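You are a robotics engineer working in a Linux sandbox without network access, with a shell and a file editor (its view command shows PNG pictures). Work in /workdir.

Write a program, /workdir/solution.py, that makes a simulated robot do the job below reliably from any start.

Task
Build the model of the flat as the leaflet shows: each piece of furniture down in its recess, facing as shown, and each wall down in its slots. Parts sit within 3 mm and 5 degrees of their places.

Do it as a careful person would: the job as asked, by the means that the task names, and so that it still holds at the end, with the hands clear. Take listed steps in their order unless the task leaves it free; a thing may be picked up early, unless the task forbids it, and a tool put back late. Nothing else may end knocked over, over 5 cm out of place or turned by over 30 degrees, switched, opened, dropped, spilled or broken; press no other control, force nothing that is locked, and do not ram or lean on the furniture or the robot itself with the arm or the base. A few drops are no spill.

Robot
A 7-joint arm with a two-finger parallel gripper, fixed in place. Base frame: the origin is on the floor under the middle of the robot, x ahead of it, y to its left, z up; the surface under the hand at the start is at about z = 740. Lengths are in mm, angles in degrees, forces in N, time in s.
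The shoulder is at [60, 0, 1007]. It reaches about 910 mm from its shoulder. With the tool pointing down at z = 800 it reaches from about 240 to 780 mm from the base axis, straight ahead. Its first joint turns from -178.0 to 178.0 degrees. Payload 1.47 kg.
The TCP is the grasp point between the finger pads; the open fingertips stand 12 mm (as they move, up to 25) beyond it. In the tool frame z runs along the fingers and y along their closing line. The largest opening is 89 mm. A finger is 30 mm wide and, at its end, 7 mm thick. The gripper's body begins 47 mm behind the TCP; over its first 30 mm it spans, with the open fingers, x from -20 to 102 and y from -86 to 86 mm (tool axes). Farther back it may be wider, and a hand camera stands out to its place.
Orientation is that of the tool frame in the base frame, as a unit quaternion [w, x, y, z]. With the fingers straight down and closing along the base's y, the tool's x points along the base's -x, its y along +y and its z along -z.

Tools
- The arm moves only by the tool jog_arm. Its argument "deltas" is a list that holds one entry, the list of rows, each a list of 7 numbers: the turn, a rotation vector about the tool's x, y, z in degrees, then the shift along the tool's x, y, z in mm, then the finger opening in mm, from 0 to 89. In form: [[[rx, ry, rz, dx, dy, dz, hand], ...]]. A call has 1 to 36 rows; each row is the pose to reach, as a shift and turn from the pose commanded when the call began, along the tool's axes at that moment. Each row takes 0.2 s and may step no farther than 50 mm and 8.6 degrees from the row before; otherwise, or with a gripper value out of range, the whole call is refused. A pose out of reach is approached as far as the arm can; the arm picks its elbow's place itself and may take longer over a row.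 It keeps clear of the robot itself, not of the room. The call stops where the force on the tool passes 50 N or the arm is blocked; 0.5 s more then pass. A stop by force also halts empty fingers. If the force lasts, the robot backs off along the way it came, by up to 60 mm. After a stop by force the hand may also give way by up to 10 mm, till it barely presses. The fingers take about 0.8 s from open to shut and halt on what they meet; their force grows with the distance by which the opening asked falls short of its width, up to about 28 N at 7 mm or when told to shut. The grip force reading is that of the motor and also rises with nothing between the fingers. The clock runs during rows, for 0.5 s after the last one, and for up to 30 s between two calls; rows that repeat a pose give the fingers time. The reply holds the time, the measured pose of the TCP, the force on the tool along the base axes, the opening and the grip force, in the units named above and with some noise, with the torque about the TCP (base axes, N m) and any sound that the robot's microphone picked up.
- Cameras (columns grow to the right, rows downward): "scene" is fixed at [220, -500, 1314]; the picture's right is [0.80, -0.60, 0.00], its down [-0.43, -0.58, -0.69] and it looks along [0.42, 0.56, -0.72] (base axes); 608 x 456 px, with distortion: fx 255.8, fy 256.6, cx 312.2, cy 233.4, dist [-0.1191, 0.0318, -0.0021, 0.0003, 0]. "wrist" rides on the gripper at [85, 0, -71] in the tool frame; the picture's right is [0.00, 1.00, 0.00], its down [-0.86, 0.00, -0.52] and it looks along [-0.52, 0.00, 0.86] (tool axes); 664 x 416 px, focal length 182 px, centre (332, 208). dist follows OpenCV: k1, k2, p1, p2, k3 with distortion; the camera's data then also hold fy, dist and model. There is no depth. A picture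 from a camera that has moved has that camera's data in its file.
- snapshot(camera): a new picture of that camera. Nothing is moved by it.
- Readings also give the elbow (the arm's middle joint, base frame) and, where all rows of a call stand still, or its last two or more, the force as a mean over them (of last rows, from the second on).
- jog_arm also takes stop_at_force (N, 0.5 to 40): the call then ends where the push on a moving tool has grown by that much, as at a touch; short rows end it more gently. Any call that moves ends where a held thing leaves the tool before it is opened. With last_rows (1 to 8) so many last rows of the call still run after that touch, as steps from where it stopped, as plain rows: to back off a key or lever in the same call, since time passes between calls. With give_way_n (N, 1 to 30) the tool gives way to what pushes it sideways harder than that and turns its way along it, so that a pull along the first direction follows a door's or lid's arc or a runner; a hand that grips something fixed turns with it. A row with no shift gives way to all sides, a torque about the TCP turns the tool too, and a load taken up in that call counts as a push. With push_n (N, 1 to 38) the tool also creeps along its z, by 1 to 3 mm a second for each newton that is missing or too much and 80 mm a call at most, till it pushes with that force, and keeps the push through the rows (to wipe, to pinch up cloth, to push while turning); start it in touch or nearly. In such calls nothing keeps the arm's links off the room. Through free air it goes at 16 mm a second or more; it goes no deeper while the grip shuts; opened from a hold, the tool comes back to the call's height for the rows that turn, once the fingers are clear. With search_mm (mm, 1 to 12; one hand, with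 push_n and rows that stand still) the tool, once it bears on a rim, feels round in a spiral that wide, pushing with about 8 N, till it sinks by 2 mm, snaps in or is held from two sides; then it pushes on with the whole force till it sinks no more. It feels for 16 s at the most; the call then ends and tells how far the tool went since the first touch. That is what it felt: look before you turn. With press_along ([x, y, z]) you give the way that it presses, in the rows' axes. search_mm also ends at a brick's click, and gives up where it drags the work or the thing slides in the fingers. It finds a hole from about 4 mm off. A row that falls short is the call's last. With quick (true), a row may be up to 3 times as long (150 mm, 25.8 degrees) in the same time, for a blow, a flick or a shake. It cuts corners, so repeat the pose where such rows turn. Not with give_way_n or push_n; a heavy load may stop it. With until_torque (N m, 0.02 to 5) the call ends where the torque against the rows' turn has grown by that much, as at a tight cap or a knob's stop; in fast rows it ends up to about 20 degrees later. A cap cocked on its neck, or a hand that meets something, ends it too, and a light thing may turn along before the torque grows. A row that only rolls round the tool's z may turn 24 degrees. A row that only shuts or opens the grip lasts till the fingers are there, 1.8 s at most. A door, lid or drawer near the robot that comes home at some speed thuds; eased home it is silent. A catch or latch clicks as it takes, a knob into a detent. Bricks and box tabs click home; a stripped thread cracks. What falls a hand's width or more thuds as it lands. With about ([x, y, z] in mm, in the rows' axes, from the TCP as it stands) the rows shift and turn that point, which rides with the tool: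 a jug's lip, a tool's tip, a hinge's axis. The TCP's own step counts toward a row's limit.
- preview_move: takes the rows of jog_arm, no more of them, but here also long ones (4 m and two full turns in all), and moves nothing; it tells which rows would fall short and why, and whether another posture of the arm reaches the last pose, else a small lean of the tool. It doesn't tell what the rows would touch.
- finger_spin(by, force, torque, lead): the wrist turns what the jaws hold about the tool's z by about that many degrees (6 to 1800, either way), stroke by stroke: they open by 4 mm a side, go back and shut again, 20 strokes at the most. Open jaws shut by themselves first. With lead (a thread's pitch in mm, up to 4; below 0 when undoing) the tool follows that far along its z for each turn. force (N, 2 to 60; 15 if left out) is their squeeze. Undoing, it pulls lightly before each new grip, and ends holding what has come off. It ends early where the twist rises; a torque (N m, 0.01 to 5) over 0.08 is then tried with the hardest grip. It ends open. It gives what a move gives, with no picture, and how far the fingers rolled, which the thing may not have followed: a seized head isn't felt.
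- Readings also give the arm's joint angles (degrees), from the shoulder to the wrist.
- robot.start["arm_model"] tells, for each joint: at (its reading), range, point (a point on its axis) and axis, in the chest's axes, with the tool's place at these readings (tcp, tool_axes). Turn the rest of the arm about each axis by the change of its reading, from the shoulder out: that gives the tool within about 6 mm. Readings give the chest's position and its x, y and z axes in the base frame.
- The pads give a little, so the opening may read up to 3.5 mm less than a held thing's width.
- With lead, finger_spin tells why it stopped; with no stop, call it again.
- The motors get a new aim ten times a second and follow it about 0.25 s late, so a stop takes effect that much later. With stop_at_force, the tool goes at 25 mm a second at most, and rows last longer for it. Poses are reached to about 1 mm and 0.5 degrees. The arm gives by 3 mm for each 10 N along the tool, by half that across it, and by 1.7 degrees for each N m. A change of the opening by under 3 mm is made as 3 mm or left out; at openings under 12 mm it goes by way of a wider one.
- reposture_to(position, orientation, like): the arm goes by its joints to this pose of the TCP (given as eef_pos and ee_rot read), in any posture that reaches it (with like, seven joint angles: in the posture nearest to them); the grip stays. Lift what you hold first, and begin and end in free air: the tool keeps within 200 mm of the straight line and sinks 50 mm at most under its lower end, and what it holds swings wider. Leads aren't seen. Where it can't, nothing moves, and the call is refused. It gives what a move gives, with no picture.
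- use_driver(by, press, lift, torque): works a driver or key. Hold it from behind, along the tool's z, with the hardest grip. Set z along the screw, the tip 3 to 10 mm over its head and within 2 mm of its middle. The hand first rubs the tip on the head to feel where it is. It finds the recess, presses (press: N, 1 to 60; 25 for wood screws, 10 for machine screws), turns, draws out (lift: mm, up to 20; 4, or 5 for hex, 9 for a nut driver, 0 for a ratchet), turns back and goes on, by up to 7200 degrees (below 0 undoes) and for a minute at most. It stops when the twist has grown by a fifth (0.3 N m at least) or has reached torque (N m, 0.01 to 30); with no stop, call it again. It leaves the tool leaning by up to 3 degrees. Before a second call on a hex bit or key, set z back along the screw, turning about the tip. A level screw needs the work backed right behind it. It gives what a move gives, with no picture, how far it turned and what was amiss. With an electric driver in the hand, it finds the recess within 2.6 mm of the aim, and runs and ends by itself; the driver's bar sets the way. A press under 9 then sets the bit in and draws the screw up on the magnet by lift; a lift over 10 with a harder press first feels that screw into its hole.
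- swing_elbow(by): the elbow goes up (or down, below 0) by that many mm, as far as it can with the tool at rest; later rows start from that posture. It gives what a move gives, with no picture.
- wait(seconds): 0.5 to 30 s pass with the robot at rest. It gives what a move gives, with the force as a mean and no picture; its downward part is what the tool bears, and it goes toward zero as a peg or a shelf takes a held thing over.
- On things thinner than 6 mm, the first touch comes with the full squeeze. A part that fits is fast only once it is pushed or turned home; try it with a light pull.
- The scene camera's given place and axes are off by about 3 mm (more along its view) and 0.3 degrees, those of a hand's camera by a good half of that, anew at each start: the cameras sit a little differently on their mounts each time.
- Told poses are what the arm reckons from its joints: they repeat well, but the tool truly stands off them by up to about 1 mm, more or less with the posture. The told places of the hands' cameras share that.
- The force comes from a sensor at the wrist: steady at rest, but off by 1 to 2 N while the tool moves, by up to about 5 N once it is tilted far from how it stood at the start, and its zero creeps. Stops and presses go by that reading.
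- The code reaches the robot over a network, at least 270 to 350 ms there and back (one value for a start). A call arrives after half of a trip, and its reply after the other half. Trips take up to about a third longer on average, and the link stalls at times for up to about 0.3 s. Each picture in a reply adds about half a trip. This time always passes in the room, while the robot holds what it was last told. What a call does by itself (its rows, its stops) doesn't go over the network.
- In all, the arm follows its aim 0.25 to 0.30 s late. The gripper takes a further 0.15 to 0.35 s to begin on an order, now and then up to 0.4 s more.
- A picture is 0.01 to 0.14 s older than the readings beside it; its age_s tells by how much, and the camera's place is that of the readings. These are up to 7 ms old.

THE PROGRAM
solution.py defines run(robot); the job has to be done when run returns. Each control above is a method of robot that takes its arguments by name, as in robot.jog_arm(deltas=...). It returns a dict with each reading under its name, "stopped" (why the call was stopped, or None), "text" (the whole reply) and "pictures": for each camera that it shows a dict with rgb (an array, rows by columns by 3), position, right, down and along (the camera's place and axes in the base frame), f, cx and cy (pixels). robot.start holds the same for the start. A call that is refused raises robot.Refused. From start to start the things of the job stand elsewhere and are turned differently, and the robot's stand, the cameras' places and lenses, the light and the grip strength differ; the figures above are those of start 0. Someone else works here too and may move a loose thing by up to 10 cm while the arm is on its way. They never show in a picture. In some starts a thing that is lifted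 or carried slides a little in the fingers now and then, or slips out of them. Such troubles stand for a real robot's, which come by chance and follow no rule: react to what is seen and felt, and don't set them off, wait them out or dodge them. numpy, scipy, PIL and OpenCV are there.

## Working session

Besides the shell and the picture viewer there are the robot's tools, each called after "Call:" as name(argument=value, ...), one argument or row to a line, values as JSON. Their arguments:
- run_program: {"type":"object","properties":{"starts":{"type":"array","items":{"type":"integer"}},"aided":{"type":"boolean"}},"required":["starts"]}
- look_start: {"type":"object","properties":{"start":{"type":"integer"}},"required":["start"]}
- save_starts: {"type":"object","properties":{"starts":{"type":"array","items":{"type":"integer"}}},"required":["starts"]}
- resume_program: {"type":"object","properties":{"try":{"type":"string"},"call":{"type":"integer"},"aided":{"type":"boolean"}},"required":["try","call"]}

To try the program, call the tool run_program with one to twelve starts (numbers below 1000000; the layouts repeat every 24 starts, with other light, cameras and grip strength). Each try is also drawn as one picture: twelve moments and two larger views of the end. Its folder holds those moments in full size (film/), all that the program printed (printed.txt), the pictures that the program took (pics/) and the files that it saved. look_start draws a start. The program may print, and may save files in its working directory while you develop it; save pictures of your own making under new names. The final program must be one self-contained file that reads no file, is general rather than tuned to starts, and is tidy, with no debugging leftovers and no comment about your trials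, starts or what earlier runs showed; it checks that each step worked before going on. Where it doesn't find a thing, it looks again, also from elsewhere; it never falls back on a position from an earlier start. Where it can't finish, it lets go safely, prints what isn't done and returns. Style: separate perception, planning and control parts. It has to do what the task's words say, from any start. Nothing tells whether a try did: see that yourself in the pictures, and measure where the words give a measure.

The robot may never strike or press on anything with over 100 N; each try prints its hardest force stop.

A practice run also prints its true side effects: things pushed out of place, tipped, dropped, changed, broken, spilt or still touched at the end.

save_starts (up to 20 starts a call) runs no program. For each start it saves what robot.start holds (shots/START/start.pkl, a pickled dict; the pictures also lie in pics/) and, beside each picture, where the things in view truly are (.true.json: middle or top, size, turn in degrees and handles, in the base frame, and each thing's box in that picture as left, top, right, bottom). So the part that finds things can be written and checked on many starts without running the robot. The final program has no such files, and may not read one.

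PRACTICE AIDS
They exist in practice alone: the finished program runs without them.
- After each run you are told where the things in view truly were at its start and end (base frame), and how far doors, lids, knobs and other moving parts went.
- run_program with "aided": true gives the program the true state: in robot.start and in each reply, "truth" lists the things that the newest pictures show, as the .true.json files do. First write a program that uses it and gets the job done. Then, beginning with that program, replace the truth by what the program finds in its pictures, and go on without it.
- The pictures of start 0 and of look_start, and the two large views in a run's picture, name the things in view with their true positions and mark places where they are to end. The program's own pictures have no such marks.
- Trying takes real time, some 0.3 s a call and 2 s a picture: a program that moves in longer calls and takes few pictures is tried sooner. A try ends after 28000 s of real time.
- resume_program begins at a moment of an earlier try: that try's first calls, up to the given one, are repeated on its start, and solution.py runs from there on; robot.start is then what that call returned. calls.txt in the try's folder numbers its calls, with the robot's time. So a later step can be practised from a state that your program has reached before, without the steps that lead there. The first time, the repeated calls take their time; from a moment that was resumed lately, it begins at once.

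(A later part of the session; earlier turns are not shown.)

```bash
cd /workdir && wc -l src/*.py && cat build.sh && cat src/a_geometry.py src/b_kit.py src/b_parts.py src/b_zhand.py
```

```text
   173 src/a_geometry.py
   118 src/b_kit.py
   124 src/b_parts.py
    41 src/b_zhand.py
   207 src/c_vision.py
   213 src/d_finding.py
    85 src/d_scene.py
   252 src/d_spotting.py
   401 src/e_planning.py
   100 src/f_control.py
   529 src/g_job.py
  2243 total
#!/bin/bash
# ./build.sh [extras]   dev build;   ./build.sh final   strips the log lines
cd /workdir; cat $(ls src/*.py | LC_ALL=C sort) > /tmp/all.py
cat /tmp/all.py dev/x_log.py > dev/lib.py
if [ "$1" = final ]; then grep -v '^ *log(' /tmp/all.py > solution.py; else cat dev/lib.py "$@" > solution.py; fi
"""Builds the model flat: furniture into its recesses, then the walls into their slots.

Parts: geometry, the kit (what the leaflet shows), perception, planning, control, the job.
Lengths are in mm, angles in degrees, forces in N. Poses are 4 x 4 matrices.
"""
import copy
import itertools
from collections import Counter
from dataclasses import dataclass, field, replace

import cv2
import numpy as np
from scipy import ndimage
from scipy.optimize import least_squares, linear_sum_assignment
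from scipy.spatial.transform import Rotation

# ======================================================================================
# Geometry
# ======================================================================================

UP = np.array([0.0, 0.0, 1.0])


def shift(x=0.0, y=0.0, z=0.0):
    pose = np.eye(4)
    pose[:3, 3] = x, y, z
    return pose


def turn(x=0.0, y=0.0, z=0.0):
    """The pose that turns by this rotation vector."""
    pose = np.eye(4)
    pose[:3, :3] = cv2.Rodrigues(np.radians([float(x), float(y), float(z)]))[0]
    return pose


def twist(step):
    """The pose for a rotation vector and a shift, given as six numbers."""
    return shift(*step[3:]) @ turn(*step[:3])


def untwist(pose):
    return np.r_[Rotation.from_matrix(pose[:3, :3]).as_rotvec(degrees=True), pose[:3, 3]]


def inverse(pose):
    return np.linalg.inv(pose)


def carry(pose, points):
    return np.asarray(points, float) @ pose[:3, :3].T + pose[:3, 3]


def heading(pose):
    return float(np.degrees(np.arctan2(pose[1, 0], pose[0, 0])))


def lean(pose):
    """The angle between the pose's z axis and the vertical."""
    return float(np.degrees(np.arccos(np.clip(pose[2, 2], -1, 1))))


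def level(pose, z=None):
    """The upright pose nearest to this one, if wanted at another height."""
    return shift(pose[0, 3], pose[1, 3], pose[2, 3] if z is None else z) @ turn(z=heading(pose))


def apart(a, b):
    """The distance and the angle between two poses."""
    step = untwist(inverse(a) @ b)
    return float(np.linalg.norm(step[3:])), float(np.linalg.norm(step[:3]))


def between(a, b, part):
    return a @ twist(untwist(inverse(a) @ b) * part)


def spun(shape, pose, yaw):
    """The shape's pose turned about the vertical through its middle."""
    middle = carry(pose, shape.hull.centres[0])
    return shift(*middle) @ turn(z=yaw) @ shift(*-middle) @ pose


def resting(shape, way):
    """The shape turned in this way, with its middle over the origin and its underside at z = 0."""
    corners = carry(way, shape.hull.corners())
    return shift(*-corners.mean(0)[:2], -corners[:, 2].min()) @ way


def displacement(shape, a, b):
    """How far the shape's corners move at the most, from one pose to the other."""
    corners = shape.hull.corners()
    return float(np.linalg.norm(carry(a, corners) - carry(b, corners), axis=1).max())


def unit(vectors):
    return vectors / np.maximum(np.linalg.norm(vectors, axis=-1, keepdims=True), 1e-9)


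def wrap(angle):
    return (angle + 180) % 360 - 180


def raised(pose, by):
    return shift(z=by) @ pose


def spread(low, high, step):
    """Evenly spaced numbers between two ends, about a step apart."""
    count = max(1, int(round((high - low) / step)))
    return low + (np.arange(count) + 0.5) * (high - low) / count


class Boxes:
    """A set of oriented boxes, for lines of sight and for clearances."""

    def __init__(self, axes=(), centres=(), halves=()):
        self.axes = np.reshape(axes, (-1, 3, 3)).astype(float)
        self.centres = np.reshape(centres, (-1, 3)).astype(float)
        self.halves = np.reshape(halves, (-1, 3)).astype(float)

    @classmethod
    def spanning(cls, *spans):
        """Boxes along the axes, each given as x0, x1, y0, y1, z0, z1."""
        spans = np.reshape(spans, (-1, 3, 2)).astype(float)
        return cls([np.eye(3)] * len(spans), spans.mean(2), np.abs(np.diff(spans)[..., 0]) / 2)

    def __len__(self):
        return len(self.centres)

    def __add__(self, other):
        return Boxes(np.r_[self.axes, other.axes], np.r_[self.centres, other.centres],
                     np.r_[self.halves, other.halves])

    def at(self, pose):
        return Boxes(pose[:3, :3] @ self.axes, carry(pose, self.centres), self.halves)

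    def grown(self, margin):
        return Boxes(self.axes, self.centres, np.maximum(self.halves + margin, 0.01))

    def corners(self):
        signs = np.array(list(itertools.product((-1, 1), repeat=3)))
        reach = np.einsum("bij,bkj->bki", self.axes, self.halves[:, None] * signs)
        return (self.centres[:, None] + reach).reshape(-1, 3)

    def hide(self, points, eye):
        """Which of the points can't be seen from the eye."""
        if not len(self) or not len(points):
            return np.zeros(len(points), bool)
        start = np.einsum("bi,bij->bj", eye - self.centres, self.axes)[:, None]
        way = (points - eye) @ self.axes
        way = np.where(np.abs(way) < 1e-9, 1e-9, way)
        middle, reach = -start / way, self.halves[:, None] / np.abs(way)
        enter, leave = (middle - reach).max(2), (middle + reach).min(2)
        return ((enter < leave) & (leave > 0) & (enter < 1)).any(0)

    def gap(self, other, far=60.0):
        """The clearance to other boxes, at most `far`; below zero where they overlap."""
        if not len(self) or not len(other):
            return far
        offset = other.centres[None] - self.centres[:, None]
        radii = np.linalg.norm(self.halves, axis=1)[:, None] + np.linalg.norm(other.halves, axis=1)
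        i, j = np.nonzero(np.linalg.norm(offset, axis=2) - radii < far)
        if not len(i):
            return far
        a, b = self.axes[i].transpose(0, 2, 1), other.axes[j].transpose(0, 2, 1)
        crossed = np.cross(a[:, :, None], b[:, None]).reshape(-1, 9, 3)
        ways = unit(np.concatenate([a, b, crossed], 1))
        extent = (np.abs(ways @ self.axes[i]) @ self.halves[i][..., None]
                  + np.abs(ways @ other.axes[j]) @ other.halves[j][..., None])[..., 0]
        gaps = np.abs(ways @ offset[i, j][..., None])[..., 0] - extent
        gaps[np.linalg.norm(ways, axis=2) < 0.5] = -np.inf
        return float(min(far, gaps.max(1).min()))


# ======================================================================================
# The kit: the parts' shapes, and their places as the leaflet shows them
# ======================================================================================

class Shape:
    """A thing made of coloured blocks (colour, x0, x1, y0, y1, z0, z1), standing on z = 0.

    Its front looks along -y. `paint` lies flush in the blocks' faces. From these come the
    sample points on its edges and faces that pictures are compared with.
    """

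    def __init__(self, blocks, paint=(), step=3.0):
        self.blocks = Boxes.spanning(*[block[1:] for block in blocks])
        corners = self.blocks.corners()
        self.low, self.high = corners.min(0), corners.max(0)
        self.size = self.high - self.low
        self.hull = Boxes.spanning(np.c_[self.low, self.high])
        self.weight_point = np.average(self.blocks.centres, axis=0, weights=self.blocks.halves.prod(1))
        self.colour_names = np.array([block[0] for block in [*blocks, *paint]] + [""])
        self.spans = np.reshape([block[1:] for block in [*blocks, *paint]], (-1, 3, 2))
        self.edge_points, self.edge_ways = self._sample_edges(step)
        self.edge_light = np.zeros_like(self.edge_ways)
        self.face_points, self.face_normals, self.face_colours = self._sample_faces(step)

    def colour_at(self, points):
        inside = ((points[:, None] > self.spans[..., 0])
                  & (points[:, None] < self.spans[..., 1])).all(2)
        last = inside.shape[1] - 1 - inside[:, ::-1].argmax(1)
        return self.colour_names[np.where(inside[:, :len(self.blocks)].any(1), last, -1)]

    def _sample_edges(self, step):
        points, ways, axes = [], [], np.eye(3)
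        for span, (a, b, c) in itertools.product(self.spans, [(0, 1, 2), (1, 2, 0), (2, 0, 1)]):
            if span[a, 1] - span[a, 0] < 4:
                continue
            for u, v in itertools.product(span[b], span[c]):
                line = np.outer(spread(span[a, 0] + 1, span[a, 1] - 1, min(step, np.ptp(span[a]) / 8)), axes[a])
                line += u * axes[b] + v * axes[c]
                around = np.array([self.colour_at(line + 0.1 * (i * axes[b] + j * axes[c]))
                                   for i in (-1, 1) for j in (-1, 1)]).T
                real = [list(row).count("") % 2 == 1 or ("" in row and len(set(row)) > 2)
                        for row in around]
                points += list(line[real])
                ways += [axes[a]] * sum(real)
        points, first = np.unique(np.round(points, 2), axis=0, return_index=True)
        return points, np.array(ways)[first]

    def _sample_faces(self, step):
        points, normals = [], []
        for span, axis, side in itertools.product(self.spans[:len(self.blocks)], range(3), (0, 1)):
            ticks = [[span[k, side]] if k == axis else spread(*span[k], step) for k in range(3)]
            grid = np.array(list(itertools.product(*ticks)))
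            normal = np.eye(3)[axis] * (2 * side - 1)
            bare = grid[self.colour_at(grid + 0.1 * normal) == ""]
            points += list(bare)
            normals += [normal] * len(bare)
        points, normals = np.array(points), np.array(normals)
        return points, normals, self.colour_at(points - 0.1 * normals)


RECESSES = [(-85, 103, 120, 24), (-105, 40, 80, 32), (15, 80, 24, 70), (62, 104, 38, 22),
            (122, 75, 46, 80), (119, -20, 52, 24), (10, -69, 34, 88), (-137, -75, 16, 70),
            (60, -105, 34, 20), (130, -82, 30, 66)]
ROUND_RECESS = (-65, -70, 14)
SLOTS = [(-153, 65.5, 5.7, 83), (-153, -71.5, 5.7, 71), (153, 0, 5.7, 200), (0, 123, 260, 5.7),
         (-72.5, -123, 135, 5.7), (75, -123, 90, 5.7), (35, 76.5, 5.7, 61), (35, -57.5, 5.7, 99),
         (46, -40, 10, 5.7), (118, -40, 46, 5.7)]
PLATE_SIZE = (340, 280, 27.3)
FLOOR_SIZE = (312, 252)
PLAY = 0.4


class Plate:
    """The model's base. Its origin is the middle of its top, x to the right, y to the back."""

    def __init__(self):
        length, width, height = PLATE_SIZE
        self.blocks = self.hull = Boxes.spanning(
            (-length / 2, length / 2, -width / 2, width / 2, -height, 0))
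        holes = np.concatenate([self._outline(*hole, PLAY) for hole in RECESSES + SLOTS] + [self._circle()])
        holes = holes[(np.abs(holes[:, 0] + holes[:, 1])[:, :2] < np.divide(FLOOR_SIZE, 2)).all(1)]
        floor, rim = self._outline(0, 0, *FLOOR_SIZE, 0), self._outline(0, 0, length, width, 0)
        floor = floor[self.brightness(*(floor[:, 0] - 3 * floor[:, 1]).T[:2]) > 0.5]
        self.edge_points, outward = np.concatenate([holes, floor, rim]).transpose(1, 0, 2)
        self.edge_ways = np.cross(UP, outward)
        self.edge_light = outward * np.repeat([1, -1, 0], [len(holes), len(floor), len(rim)])[:, None]

    @staticmethod
    def _outline(x, y, length, width, more):
        """Points on a rectangle, each with the way out of it."""
        samples = []
        for axis, sign in itertools.product((0, 1), (-1, 1)):
            outward, along = np.eye(3)[axis] * sign, np.eye(3)[1 - axis]
            across, reach = (length, width)[axis] / 2 + more, (width, length)[axis] / 2 - 1.5
            samples += [([x, y, 0] + outward * across + along * place, outward) for place in spread(-reach, reach, 4)]
        return np.array(samples)

    @staticmethod
    def _circle():
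        x, y, radius = ROUND_RECESS
        angles = spread(0, 2 * np.pi, 0.3)
        outward = np.c_[np.cos(angles), np.sin(angles), 0 * angles]
        return np.stack([[x, y, 0] + outward * (radius + PLAY), outward], 1)

    @staticmethod
    def brightness(x, y):
        """How light the empty plate is at these places, from 0 to 1."""
        floor = (np.abs(x) < FLOOR_SIZE[0] / 2) & (np.abs(y) < FLOOR_SIZE[1] / 2)
        light = np.where(floor, np.where(x < 35, 1.0, np.where(y > -40, 0.8, 0.6)), 0.3)
        for cx, cy, length, width in RECESSES + SLOTS:
            light[(np.abs(x - cx) < length / 2) & (np.abs(y - cy) < width / 2)] = 0.1
        light[np.hypot(x - ROUND_RECESS[0], y - ROUND_RECESS[1]) < ROUND_RECESS[2]] = 0.1
        return light


PLATE = Plate()


class Drum(Shape):
    """An upright cylinder with a top of another colour."""

    def __init__(self, radius, height, side, top, step=3.0):
        super().__init__([(top, -radius, radius, -radius, radius, 0, height)])
        stave = Boxes.spanning((-0.96 * radius, 0.96 * radius, -radius / 4, radius / 4, 0, height))
        self.blocks = sum((stave.at(turn(z=yaw)) for yaw in range(0, 180, 30)), Boxes())
        angles = spread(0, 2 * np.pi, step / radius)
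        ring = np.c_[np.cos(angles), np.sin(angles), 0 * angles]
        self.edge_points = np.r_[radius * ring + height * UP, (radius - 0.4) * ring + 0.5 * UP]
        self.edge_ways = np.cross(UP, np.r_[ring, ring])
        self.edge_light = np.zeros_like(self.edge_ways)
        lid = self.face_points[self.face_normals[:, 2] > 0]
        lid = lid[np.hypot(lid[:, 0], lid[:, 1]) < radius - 1]
        levels = spread(0, height - 2, step)
        self.face_points = np.concatenate([lid] + [radius * ring + z * UP for z in levels])
        self.face_normals = np.concatenate([[UP] * len(lid)] + [ring] * len(levels))
        self.face_colours = np.array([top] * len(lid) + [side] * len(ring) * len(levels))


def cabinet(colour, length, depth, height, worktop=0.0, more=(), paint=()):
    x, y = length / 2, depth / 2
    blocks = [(colour, -x, x, -y, y, 0, height - worktop)]
    if worktop:
        blocks.append(("white", -x, x, -y, y, height - worktop, height))
    return Shape([*blocks, *more], paint)


class Wall(Shape):
    """A wall from its tabs (x0, x1), its door (x0, x1) and its windows (x0, x1, z0, z1).

    Its top is a dark strip within a thin white rim; the strip's edges are those that show.
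    """

    def __init__(self, length, tabs, door=None, windows=()):
        end = length / 2
        spans = [(-end, end, TAB, 100)] if door is None else [
            (-end, door[0], TAB, 100), (*door, 91, 100), (door[1], end, TAB, 100)]
        spans += [(*tab, 0, TAB) for tab in tabs]
        paint = [("pane", x0, x1, -3, 3, z0, z1) for x0, x1, z0, z1 in windows]
        paint.append(("slate", 0.4 - end, end - 0.4, -2.6, 2.6, 99.5, 100))
        super().__init__([("white", x0, x1, -3, 3, z0, z1) for x0, x1, z0, z1 in spans], paint, step=4.0)
        points, ways = self.edge_points, self.edge_ways
        top = points[:, 2] > 99.9
        keep = np.where(top, (np.abs(points[:, :2]) < [end - 0.1, 2.9]).all(1), ways[:, 1] == 0)
        self.edge_points, self.edge_ways = points[keep], ways[keep]
        self.edge_light = (np.abs(np.cross(UP, ways)) * np.sign(points) * top[:, None])[keep]


@dataclass(eq=False)
class Part:
    """A part of the kit, and where it belongs on the plate."""
    name: str
    shape: Shape
    place: tuple
    turns: tuple = (0,)
    handles: tuple = ()

    @property
    def depth(self):
        """How far it stands in the plate."""
        return TAB if self.is_wall else RECESS_DEPTH

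    @property
    def is_wall(self):
        return isinstance(self.shape, Wall)

    @property
    def is_round(self):
        return isinstance(self.shape, Drum)

    def seats(self):
        """The poses on the plate in which it faces as shown."""
        x, y, yaw = self.place
        return [shift(x, y, -self.depth) @ turn(z=yaw + more) for more in self.turns]


TAB = 12.0
RECESS_DEPTH = 6.3
PARTS = [
    Part("kitchen counter", cabinet("blue", 120, 24, 41.4, 2, paint=[
        ("black", -45, -19, -9, 9, 41, 41.4), ("black", -40, -20, -12, -11, 13, 32)]), (-85, 103, 0)),
    Part("kitchen island", cabinet("blue", 80, 32, 41.4, 2, paint=[
        ("grey", 8, 28, -12, 4, 41, 41.4)]), (-105, 40, 180)),
    Part("tv unit", cabinet("pale", 70, 16, 24, more=[("black", -23.5, 23.5, 2, 5, 25, 50)]),
         (-137, -75, 90)),
    Part("coffee table", Drum(14, 23, "yellow", "white"), (-65, -70, 0), tuple(range(0, 360, 15))),
    Part("sofa", cabinet("navy", 88, 34, 23.5, more=[
        ("navy", -44, 44, 8, 17, 23.5, 33.3), ("navy", -44, -36.5, -17, 8, 23.5, 30.2),
        ("navy", 36.5, 44, -17, 8, 23.5, 30.2)]), (10, -69, -90)),
    Part("desk", cabinet("orange", 38, 22, 34, more=[("black", -11, 11, 4, 7, 34.3, 49.5)]),
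         (62, 104, 0)),
    Part("washstand", cabinet("green", 34, 20, 39.4, 2, paint=[("grey", -9, 9, -6, 6, 39, 39.4)]),
         (60, -105, 180), handles=((-8.5, 31), (8.5, 31))),
    Part("bathtub", Shape([
        ("white", -33, 33, -15, 15, 0, 16.5), ("white", -33, 33, -15, -11, 16.5, 28),
        ("white", -33, 33, 11, 15, 16.5, 28), ("white", -33, -29, -11, 11, 16.5, 28),
        ("white", 29, 33, -11, 11, 16.5, 28)], [("teal", -29.2, 29.2, -11.2, 11.2, 15.5, 27.8)]),
         (130, -82, 90), (0, 180)),
    Part("bed", cabinet("oak", 46, 80, 20, more=[
        ("oak", -23, 23, 37, 40, 20, 40), ("grey", -21.5, 21.5, -38.5, 20.5, 20, 27),
        ("white", -21.5, 21.5, 20.5, 35, 20, 26)]), (122, 75, 0)),
    Part("wardrobe", cabinet("brown", 52, 24, 82), (119, -20, 180), handles=((-13, 46.5), (13, 46.5))),
    Part("larder", cabinet("blue", 70, 24, 86), (15, 80, -90),
         handles=((-23.3, 46), (0, 46), (23.3, 46))),
    Part("long inner wall", Wall(238, [(-107, -8), (46, 107)], door=(2, 36)), (35, 0, 90)),
    Part("short inner wall", Wall(110, [(-53, -43), (1, 47)], door=(-39, -7)), (94, -40, 0)),
    Part("side wall", Wall(238, [(-100, 100)], windows=[(-24, 24, 58, 86)]), (153, 0, 90), (0, 180)),
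    Part("entrance wall", Wall(238, [(-107, -36), (24, 107)], door=(-28, 16)), (-153, 0, 90)),
    Part("balcony wall", Wall(312, [(-140, -5), (30, 120)], windows=[(-136, 15, 22, 90)]), (0, -123, 0)),
    Part("back wall", Wall(312, [(-130, 130)], windows=[(-106, -54, 58, 90), (54, 106, 58, 90)]),
         (0, 123, 0), (0, 180)),
]
FURNITURE = [part for part in PARTS if not part.is_wall]
WALLS = [part for part in PARTS if part.is_wall]
RACK_LIFT, RACK_DEPTH = 8.0, 24.0
RACK_ROWS = [(110, 100), (238, 60), (238, 20), (238, -20), (312, -60), (312, -100)]
RACK = Shape([("walnut", -108, 108, -120, 120, -RACK_LIFT, RACK_DEPTH)], step=6.0)
LEAFLET = Shape([("white", -210, 210, 2, 6, 5, 305)], step=12.0)
LEAFLET_LEAN = turn(x=-30)
LEAFLET_BULK = (Boxes.spanning((-212, 212, -2, 30, -4, 310)).at(LEAFLET_LEAN)
                + Boxes.spanning((-212, 212, 75, 170, 0, 130)))


# ======================================================================================
# The hand's shape
# ======================================================================================

WIDEST = 89.0
CAMERA = shift(85, 0, -70) @ turn(y=-31.13) @ turn(z=90)


def tip_reach(opening):
    """How far the fingertips stand beyond the TCP."""
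    return float(np.interp(opening, [0, 6, 16, 24, 34, 46, 55, 70, 89],
                           [24.1, 24.6, 25.1, 25.1, 24.5, 23.2, 21.8, 18.5, 12.2]))


def finger_boxes(opening):
    tip, inner = tip_reach(opening), opening / 2
    spans = []
    for side in (-1, 1):
        for half, near, far, low, high in [(15.5, 0, 7, 0, 40), (8.5, 7, 11.5, 9, 40),
                                           (13, 1, 19, 38, 66), (9, 17, 34, 43, 72),
                                           (9, 32, 50, 52, 92)]:
            spans.append((-half, half, side * (inner + near), side * (inner + far),
                          tip - high, tip - low))
    return Boxes.spanning(*spans)


PALM = Boxes.spanning((-26, 35, -52, 52, -100, -46.5))
HAND_BODY = PALM + Boxes.spanning((-40, 40, -52, 52, -190, -85), (-62, -30, -22, 22, -128, -83),
                                  (35, 80, -10, 10, -128, -78), (76, 112, -18, 18, -102, -58),
                                  (-55, 55, -55, 55, -300, -190))


def hand_boxes(opening):
    return finger_boxes(opening) + HAND_BODY


def hand_outline(opening):
    """What of the hand stands in the wrist camera's way, with room for the mount's play."""
    return (finger_boxes(opening) + PALM).grown(np.array([2.5, 2.0, 2.5]))
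```

```bash
cd /workdir && cat src/c_vision.py src/d_finding.py
```

```text
# ======================================================================================
# Perception: pictures, and poses from edges
# ======================================================================================

class View:
    """A picture with its camera. A wrist picture also knows the hand that stands in it."""

    def __init__(self, picture):
        self.rgb = np.asarray(picture["rgb"], np.uint8)
        self.light = (self.rgb / np.float32(255)) ** 2.2
        self.told = shift(*picture["position"])
        axes = np.array([picture["right"], picture["down"], picture["along"]], float).T
        self.told[:3, :3] = Rotation.from_matrix(axes).as_matrix()
        self.pose = self.told
        self.focal = np.array([picture["f"], picture.get("fy", picture["f"])], float)
        self.centre = np.array([picture["cx"], picture["cy"]], float) - 0.5
        self.distortion = np.array(picture.get("dist", np.zeros(5)), float)
        self.tool, self.hand, self.tones = None, Boxes(), None

    def put_on_hand(self, opening, mount):
        self.tool, self.pose = self.told @ inverse(CAMERA), self.told @ mount
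        self.hand = hand_outline(opening).at(self.tool)

    @property
    def eye(self):
        return self.pose[:3, 3]

    def project(self, points):
        """The pixels of these points; far outside the picture for those behind the camera."""
        local = (points - self.eye) @ self.pose[:3, :3]
        ahead = local[..., 2] > 0.3 * np.linalg.norm(local, axis=-1)
        flat = local[..., :2] / np.where(ahead, local[..., 2], 1e9)[..., None]
        if self.distortion.any():
            k1, k2, p1, p2, k3 = self.distortion
            x, y = flat[..., 0], flat[..., 1]
            r2 = x * x + y * y
            gain = 1 + r2 * (k1 + r2 * (k2 + r2 * k3))
            flat = np.stack([x * gain + 2 * p1 * x * y + p2 * (r2 + 2 * x * x),
                             y * gain + 2 * p2 * x * y + p1 * (r2 + 2 * y * y)], -1)
        return np.where(ahead[..., None], flat * self.focal + self.centre, -1e4)

    def frames(self, pixels, margin=2):
        size = np.array(self.rgb.shape[1::-1])
        return ((pixels > margin) & (pixels < size - 1 - margin)).all(-1)

    def sees(self, points, screens):
        """Which points lie in the picture, hidden neither by the screens nor by the hand."""
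        seen = self.frames(self.project(points))
        seen[seen] = ~(screens + self.hand).hide(points[seen], self.eye)
        return seen

    def free(self):
        """1 for the pixels that the hand leaves free, else 0."""
        height, width = self.rgb.shape[:2]
        pixels = np.stack(np.meshgrid(spread(0, width, 8), spread(0, height, 8)), -1)
        rays = np.concatenate([(pixels - self.centre) / self.focal, np.ones_like(pixels[..., :1])], -1)
        hidden = self.hand.hide(carry(self.pose, 500 * rays.reshape(-1, 3)), self.eye)
        return cv2.resize(np.float32(~hidden).reshape(rays.shape[:2]), (width, height))


def read_pixels(image, pixels):
    """The image's values at these pixels, in between them too."""
    pixels = np.asarray(pixels, np.float32)
    if pixels.ndim == 2:
        return read_pixels(image, pixels[:, None])[:, 0]
    return cv2.remap(image, pixels[..., 0], pixels[..., 1], cv2.INTER_LINEAR,
                     borderMode=cv2.BORDER_REPLICATE)


@dataclass
class Fit:
    """A pose that was fitted to edges: how many were in view and what share of them agree."""
    pose: np.ndarray
    count: int = 0
    share: float = 0.0


def find_edges(view, shape, pose, screens, window):
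    """Looks across each visible edge of the shape for the edge in the picture.

    Gives which edge points are in view, their pixel normals, the pixels found and their weights.
    """
    points = carry(pose, shape.edge_points)
    seen = view.sees(points, screens + shape.blocks.grown(-0.05).at(pose))
    points, axes = points[seen], pose[:3, :3].T
    pixels = view.project(points)
    along = view.project(points + 0.1 * shape.edge_ways[seen] @ axes) - pixels
    stretch = np.linalg.norm(along, axis=1) / 0.1
    along = unit(along)
    normals = along[:, ::-1] * [1, -1]
    if not len(points):
        return seen, normals, pixels, np.zeros(0)
    offsets = np.arange(-2 * window - 4, 2 * window + 5) / 2
    lines = pixels[:, None] + offsets[:, None] * normals[:, None]
    profile = sum(read_pixels(view.light, lines + k * along[:, None]) for k in (-1, 0, 1)) / 3
    slope = 2 * ndimage.gaussian_filter1d(profile, 1.0, axis=1, order=1, mode="nearest")
    lighter = view.project(points + 0.1 * shape.edge_light[seen] @ axes) - pixels
    sign = np.sign((lighter * normals).sum(1))[:, None]
    strength = np.where(sign == 0, np.sqrt((slope ** 2).mean(2)), sign * slope.mean(2))
    inner = strength[:, 1:-1]
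    peaks = (inner >= strength[:, :-2]) & (inner > strength[:, 2:]) & (inner > 0)
    peaks &= np.abs(offsets[1:-1]) <= window
    contrast = np.abs(strength) * 116 / (profile.mean(2) + 0.003) ** 0.55
    appeal = peaks * np.sqrt(contrast[:, 1:-1]) * np.exp(-0.5 * (offsets[1:-1] / window) ** 2)
    best, rows = appeal.argmax(1) + 1, np.arange(len(points))
    before, top, after = (strength[rows, best + k] for k in (-1, 0, 1))
    found = offsets[best] + 0.25 * (before - after) / np.minimum(before - 2 * top + after, -1e-9)
    weights = peaks.any(1) * np.minimum(1, stretch / 0.8) / (1 + 36 / (contrast[rows, best] ** 2 + 1e-3))
    return seen, normals, pixels + found[:, None] * normals, weights


def tally(shape, pose, views, screens):
    """How many of the shape's edge points the views bear out, less those that they don't."""
    weights = np.concatenate([find_edges(view, shape, pose, screens, 1)[3] for view in views])
    return 2 * (weights > 0.15).sum() - len(weights)


def as_seen(shape, pose, view, screens):
    """The shape with just those edge points that the view bears out, each moved to where it shows."""
    seen, _, pixels, weights = find_edges(view, shape, pose, screens, 1.5)
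    depths = carry(inverse(view.pose) @ pose, shape.edge_points[seen])[:, 2:]
    points = np.c_[(pixels - view.centre) / view.focal * depths, depths]
    shape, clear = copy.copy(shape), weights > 0.3
    shape.edge_points = carry(inverse(pose) @ view.pose, points[clear])
    shape.edge_ways, shape.edge_light = shape.edge_ways[seen][clear], shape.edge_light[seen][clear]
    shape.blocks = shape.blocks.grown(-1.5)
    return shape


def fit_pose(shape, pose, views, slack, screens=Boxes(), windows=(5, 3, 2, 1.5), frame=None):
    """Moves the shape until its edges lie on those in the pictures.

    `slack` tells how far it may be expected to turn about and shift along the axes of `frame`,
    which is its own unless given.
    """
    frame = pose if frame is None else frame
    about = inverse(pose) @ frame
    stiffness = 1 / np.maximum(slack, 1e-3) ** 2
    nudges = [about @ twist(step) @ inverse(about) for step in 0.01 * np.eye(6)]
    for window in windows:
        found = [find_edges(view, shape, pose, screens, window) for view in views]
        weights = np.concatenate([edges[3] for edges in found])
        if len(weights) < 6:
            return Fit(pose)

        def misses(trial):
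            return np.concatenate([((view.project(carry(trial, shape.edge_points[seen])) - pixels) * normals).sum(1)
                                   for view, (seen, normals, pixels, _) in zip(views, found)])

        for _ in range(3):
            miss = misses(pose)
            slopes = np.array([misses(pose @ nudge) - miss for nudge in nudges]).T / 0.01
            trust = weights / (1 + (miss / (0.3 * window)) ** 2) ** 2
            normal = slopes.T @ (slopes * trust[:, None]) + np.diag(stiffness)
            pull = slopes.T @ (trust * miss) + stiffness * untwist(inverse(frame) @ pose @ about)
            pose = pose @ about @ twist(-np.linalg.solve(normal, pull)) @ inverse(about)
    agree = (np.abs(misses(pose)) < 0.8) & (weights > 0.15)
    return Fit(twist(untwist(pose)), len(weights), float(agree.mean()))


def find_plate(view, height):
    """The plate's rough pose and how well it matches, from its pattern of recesses."""
    cell, half = 5.0, 46
    xs, ys = np.arange(-400, 1100, cell), np.arange(-1000, 1000, cell)
    pixels = view.project(np.stack([*np.meshgrid(xs, ys), np.full((len(ys), len(xs)), height)], -1))
    grey = cv2.GaussianBlur(view.rgb.mean(2).astype(np.float32), (0, 0), 0.8)
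    ground = np.where(view.frames(pixels), read_pixels(grey, pixels), np.float32(grey.mean()))
    fine = np.arange(-half * cell, half * cell + 1)
    pattern = cv2.GaussianBlur(PLATE.brightness(*np.meshgrid(fine, fine)), (0, 0), cell / 2)
    x, y = np.meshgrid(fine[::int(cell)], fine[::int(cell)])
    best = (-1.0, None)
    for yaw in range(0, 360, 3):
        local = np.stack([x, y], -1) @ turn(z=yaw)[:2, :2]
        mask = (np.abs(local) < np.divide(PLATE_SIZE[:2], 2)).all(2).astype(np.float32)
        kernel = read_pixels(pattern, local + half * cell)
        kernel = (kernel - kernel[mask > 0].mean()) * mask
        energy = cv2.filter2D(ground ** 2, -1, mask) - cv2.filter2D(ground, -1, mask) ** 2 / mask.sum()
        match = (cv2.filter2D(ground, -1, kernel / np.linalg.norm(kernel))
                 / np.sqrt(np.maximum(energy, 0) + 25 * mask.sum()))
        row, column = np.unravel_index(match.argmax(), match.shape)
        if match[row, column] > best[0]:
            best = (float(match[row, column]), shift(xs[column], ys[row], height) @ turn(z=yaw))
    return best


def calibrate_mount(views, sightings, height=None):
    """How the wrist camera truly sits on its mount, and the plate's pose.

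    Each sighting is the plate's pose in the frame of that view's camera; `height` is that of
    the plate's top where it has been felt.
    """
    first = level(views[0].told @ sightings[0])

    def unpack(numbers):
        return twist(numbers[:6]), first @ shift(*numbers[6:9]) @ turn(z=numbers[9])

    def misses(numbers):
        mount, plate = unpack(numbers)
        rows = [untwist(inverse(plate) @ view.told @ mount @ sighting) / np.repeat([0.06, 0.4], 3)
                for view, sighting in zip(views, sightings)]
        rows.append(numbers[:6] / np.repeat([0.25, 2.0], 3))
        rows.append([0.0 if height is None else (plate[2, 3] - height) / 0.3])
        return np.concatenate(rows)

    return unpack(least_squares(misses, np.zeros(10), loss="soft_l1").x)


# ======================================================================================
# Perception: finding things by their colours
# ======================================================================================

# A tone is log(red / green), log(blue / green) and log(brightness), counted from the table's.
PALETTE = {
    "table": ((0.0, 0.0, 0.0), (0.08, 0.08, 0.8)),
    "white": ((0.4, 0.23, 1.6), (0.1, 0.1, 0.45)),
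    "pale": ((0.4, 0.22, 1.0), (0.1, 0.1, 0.45)),
    "grey": ((0.44, 0.38, -0.1), (0.1, 0.12, 0.5)),
    "slate": ((0.38, 0.29, -1.0), (0.13, 0.13, 0.5)),
    "black": ((0.42, 0.28, -2.2), (0.2, 0.2, 0.9)),
    "blue": ((0.05, 0.6, 0.9), (0.13, 0.11, 0.5)),
    "pane": ((0.0, 0.38, 0.8), (0.11, 0.1, 0.6)),
    "teal": ((-0.6, 0.46, -0.4), (0.25, 0.1, 0.8)),
    "navy": ((-0.2, 1.6, -1.5), (0.3, 0.4, 0.7)),
    "green": ((-1.0, -0.3, -1.2), (0.4, 0.17, 0.7)),
    "yellow": ((0.42, -1.3, -0.5), (0.15, 0.6, 0.7)),
    "oak": ((0.85, -0.7, 0.0), (0.15, 0.4, 0.8)),
    "walnut": ((1.0, -0.8, -1.6), (0.18, 0.45, 1.2)),
    "brown": ((1.17, -0.53, -1.1), (0.18, 0.28, 0.6)),
    "orange": ((1.9, -1.05, -0.6), (0.25, 0.3, 0.6)),
}
CELL = 3.0


def tones_of(light):
    logs = np.log(light + 0.004)
    return np.stack([logs[..., 0] - logs[..., 1], logs[..., 2] - logs[..., 1], logs.mean(-1)], -1)


def table_tone(view, plate):
    """The table's tone, taken from all round the plate."""
    x, y = np.meshgrid(spread(-230, 230, 6), spread(-200, 200, 6))
    around = (np.abs(x) > PLATE_SIZE[0] / 2 + 10) | (np.abs(y) > PLATE_SIZE[1] / 2 + 10)
    points = carry(plate, np.c_[x[around], y[around], np.full(around.sum(), -PLATE_SIZE[2])])
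    points = points[view.sees(points, PLATE.hull.at(plate))]
    return np.median(tones_of(read_pixels(view.light, view.project(points))), axis=0)


def balance(view, reference):
    """Gives the view its tones. Returns the table's tone in it, or the old one without table."""
    tones = tones_of(view.light)
    table = tones[::3, ::3][np.abs(tones[::3, ::3, :2] - reference[:2]).max(2) < 0.12]
    own = np.median(table, axis=0) if len(table) > 600 else reference
    view.tones = tones - own.astype(np.float32)
    return np.r_[reference[:2], own[2]]


def likeness(tones, colour, shaded=False):
    """How well these tones go with the colour, from 0 to 1. Shade dims by much or little."""
    mean, width = np.array(PALETTE[colour], np.float32)
    if shaded:
        mean[2], width[2] = mean[2] - 1.2, 1.3
    miss = (tones - mean) / width
    if colour in ("slate", "black"):
        miss[..., 2] = np.maximum(miss[..., 2], 0)
    return 1 / (1 + (miss ** 2).sum(-1) ** 2 / 50)


def colour_match(shape, pose, views, screens):
    """How well the shape's faces have their colours, and how many pixels tell."""
    points = carry(pose, shape.face_points)
    normals = shape.face_normals @ pose[:3, :3].T
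    screens = screens + shape.blocks.grown(-0.05).at(pose)
    total = pixels = 0.0
    for view in views:
        rays = view.eye - points
        area = (rays * normals).sum(1) / np.linalg.norm(rays, axis=1) ** 3 * (3 * view.focal[0]) ** 2
        seen = area > 0
        seen[seen] = view.sees(points[seen], screens)
        if not seen.any():
            continue
        tones, area = read_pixels(view.tones, view.project(points[seen])), area[seen]
        colours, shaded = shape.face_colours[seen], normals[seen, 2] < 0.5
        for colour, side in set(zip(colours, shaded)):
            these = (colours == colour) & (shaded == side)
            total += likeness(tones[these], colour, side) @ area[these]
        pixels += area.sum()
    return total / max(pixels, 1e-6), pixels


class Ground:
    """What several views show on level planes over a piece of the table."""

    def __init__(self, views, frame, area, screens):
        self.views, self.frame, self.screens, self.planes = views, frame, screens, {}
        self.xs, self.ys = np.arange(*area[:2], CELL), np.arange(*area[2:], CELL)

    def _plane(self, height):
        if height not in self.planes:
            x, y = np.meshgrid(self.xs, self.ys)
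            points = carry(self.frame, np.stack([x, y, np.full_like(x, height)], -1))
            coarse = cv2.resize(points, None, fx=0.25, fy=0.25, interpolation=cv2.INTER_AREA)
            self.planes = {height: []}
            for view in self.views:
                rays = view.eye - coarse
                weight = rays[..., 2] ** 2 / np.linalg.norm(rays / 100, axis=2) ** 5 / 1e4
                weight *= view.sees(coarse.reshape(-1, 3), self.screens).reshape(weight.shape)
                weight = cv2.erode(cv2.resize(weight.astype(np.float32), x.shape[::-1]), np.ones((3, 3)))
                tones = read_pixels(view.tones, view.project(points))
                self.planes[height].append((tones, 1 - likeness(tones, "table"), weight))
        return self.planes[height]

    def map(self, colour, height):
        """How much of this colour the views see at each place of a plane."""
        plane = self._plane(height)
        total = sum(likeness(tones, colour) * covered * weight for tones, covered, weight in plane)
        return total / (sum(weight for _, _, weight in plane) + 1e-3)

    def pose(self, row, column, height, yaw):
        return self.frame @ shift(self.xs[column], self.ys[row], height) @ turn(z=yaw)


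def top_layers(shape, rest):
    """The resting shape from above: for each height and colour a mask, at 1 mm a pixel.

    The rim round the chief layer counts against it.
    """
    points = carry(rest, shape.face_points)
    bare = (shape.face_normals @ rest[2, :3] > 0.5)
    bare[bare] = ~shape.blocks.grown(-0.05).at(rest).hide(points[bare], 1e5 * UP)
    points, colours = points[bare], shape.face_colours[bare]
    half = int(CELL * np.ceil((np.hypot(*points[:, :2].T).max() + 10) / CELL))
    layers, heights = {}, np.round(points[:, 2] / 4) * 4
    for height, colour in sorted(set(zip(heights, colours))):
        mask = np.zeros((2 * half + 1,) * 2, np.float32)
        x, y = np.round(points[(heights == height) & (colours == colour), :2] + half).astype(int).T
        mask[y, x] = 1
        layers[height, colour] = cv2.dilate(mask, np.ones((3, 3)))
    whole = sum(layers.values())
    inner, outer = (cv2.dilate(whole, cv2.getStructuringElement(cv2.MORPH_ELLIPSE, (size, size))) > 0
                    for size in (5, 15))
    chief = max(layers, key=lambda key: layers[key].sum())
    layers = {key: mask / whole.sum() for key, mask in layers.items()}
    layers[chief] -= 0.6 * (outer & ~inner) / np.float32((outer & ~inner).sum())
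    return layers, half


def search(shape, rest, ground, floor, solids, count):
    """The likeliest poses, clear of the solids, of a shape that rests in this way on a floor."""
    layers, half = top_layers(shape, rest)
    maps = {key: ground.map(key[1], floor + key[0]) for key in layers}
    size, yaws = int(2 * half / CELL) + 1, spread(0, 360, min(15, 300 / half))
    best = np.full((len(ground.ys), len(ground.xs)), -1.0, np.float32)
    best_yaw = np.zeros_like(best)
    for yaw in yaws:
        warp = cv2.getRotationMatrix2D((half, half), -yaw, 1 / CELL)
        warp[:, 2] += half / CELL - half
        match = sum(cv2.filter2D(maps[key], -1, CELL ** 2 * cv2.warpAffine(
            cv2.blur(mask, (3, 3)), warp, (size, size)), borderType=cv2.BORDER_REPLICATE)
            for key, mask in layers.items())
        best_yaw[match > best] = yaw
        best = np.maximum(best, match)
    poses, (x, y) = [], np.meshgrid(ground.xs, ground.ys)
    best[(x < TABLE_AREA[0] + 8) | (x > TABLE_AREA[1] - 8) | (y < TABLE_AREA[2] + 8)] = -1
    for _ in range(5 * count):
        row, column = np.unravel_index(best.argmax(), best.shape)
        if best[row, column] < 0.1 or len(poses) == count:
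            break
        local = np.stack([x - x[row, column], y - y[row, column]], -1) @ turn(z=best_yaw[row, column])[:2, :2]
        best[(np.abs(local) < np.abs(rest[:2, :3]) @ shape.size / 2 + 8).all(2)] = -1
        pose = ground.pose(row, column, floor, best_yaw[row, column]) @ rest
        if shape.hull.at(pose).gap(solids, 1) > -5:
            poses.append(pose)
    return poses


@dataclass
class Sighting:
    """Where a part seems to be, how well its edges and colours agree, and how much shows."""
    pose: np.ndarray
    edges: float
    colours: float
    pixels: float

    @property
    def score(self):
        return (self.edges + self.colours) / 2


# How freely a thing may turn about and shift along its level axes and the vertical.
STANDING, RESTING = (0.01, 0.01, 5, 5, 5, 0.01), (0.01, 0.01, 5, 5, 5, 0.3)
NEARLY, PROPPED = (1, 1, 5, 5, 5, 1), (5, 5, 5, 5, 5, 5)


def examine(shape, pose, views, screens, slack=RESTING, windows=(4, 3, 2, 1.5)):
    """Fits a shape near this pose, and tells how well it goes with the pictures."""
    frame = shift(*carry(pose, shape.hull.centres[0])) @ turn(z=heading(pose))
    fit = fit_pose(shape, pose, views, slack, screens, windows, frame)
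    return Sighting(fit.pose, fit.share, *colour_match(shape, fit.pose, views, screens))


def find_leaflet(views, plate):
    """The pose of the leaflet's foot, from where its paper ends and the table begins."""
    x, z = spread(-205, 205, 16), spread(5, 130, 16)
    foot, sides = np.c_[x, 0 * x, 0 * x], np.r_[np.c_[0 * z + 210, 0 * z, z], np.c_[0 * z - 210, 0 * z, z]]
    outward = np.sign(sides) * [7, 0, 0]
    paper = carry(LEAFLET_LEAN, np.r_[foot + 7 * UP, sides - outward])
    table = np.r_[foot - [0, 7, 0], carry(LEAFLET_LEAN, sides + outward)]
    points, signs = np.r_[paper, table], np.repeat([-1, 1], len(paper))
    places = np.array(list(itertools.product(np.arange(-300, 301, 8), np.arange(150, 400, 6), [-PLATE_SIZE[2]])))
    greens = [likeness(view.tones, "table") * view.free() for view in views]
    best = (-np.inf, None)
    for yaw in np.arange(-30, 31, 2):
        trial = carry(plate, places[:, None] + carry(turn(z=yaw), points))
        match = sum(read_pixels(np.pad(green, 1), view.project(trial) + 1) @ signs
                    for view, green in zip(views, greens))
        if match.max() > best[0]:
            best = (match.max(), plate @ shift(*places[match.argmax()]) @ turn(z=yaw))
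    return best[1]
```

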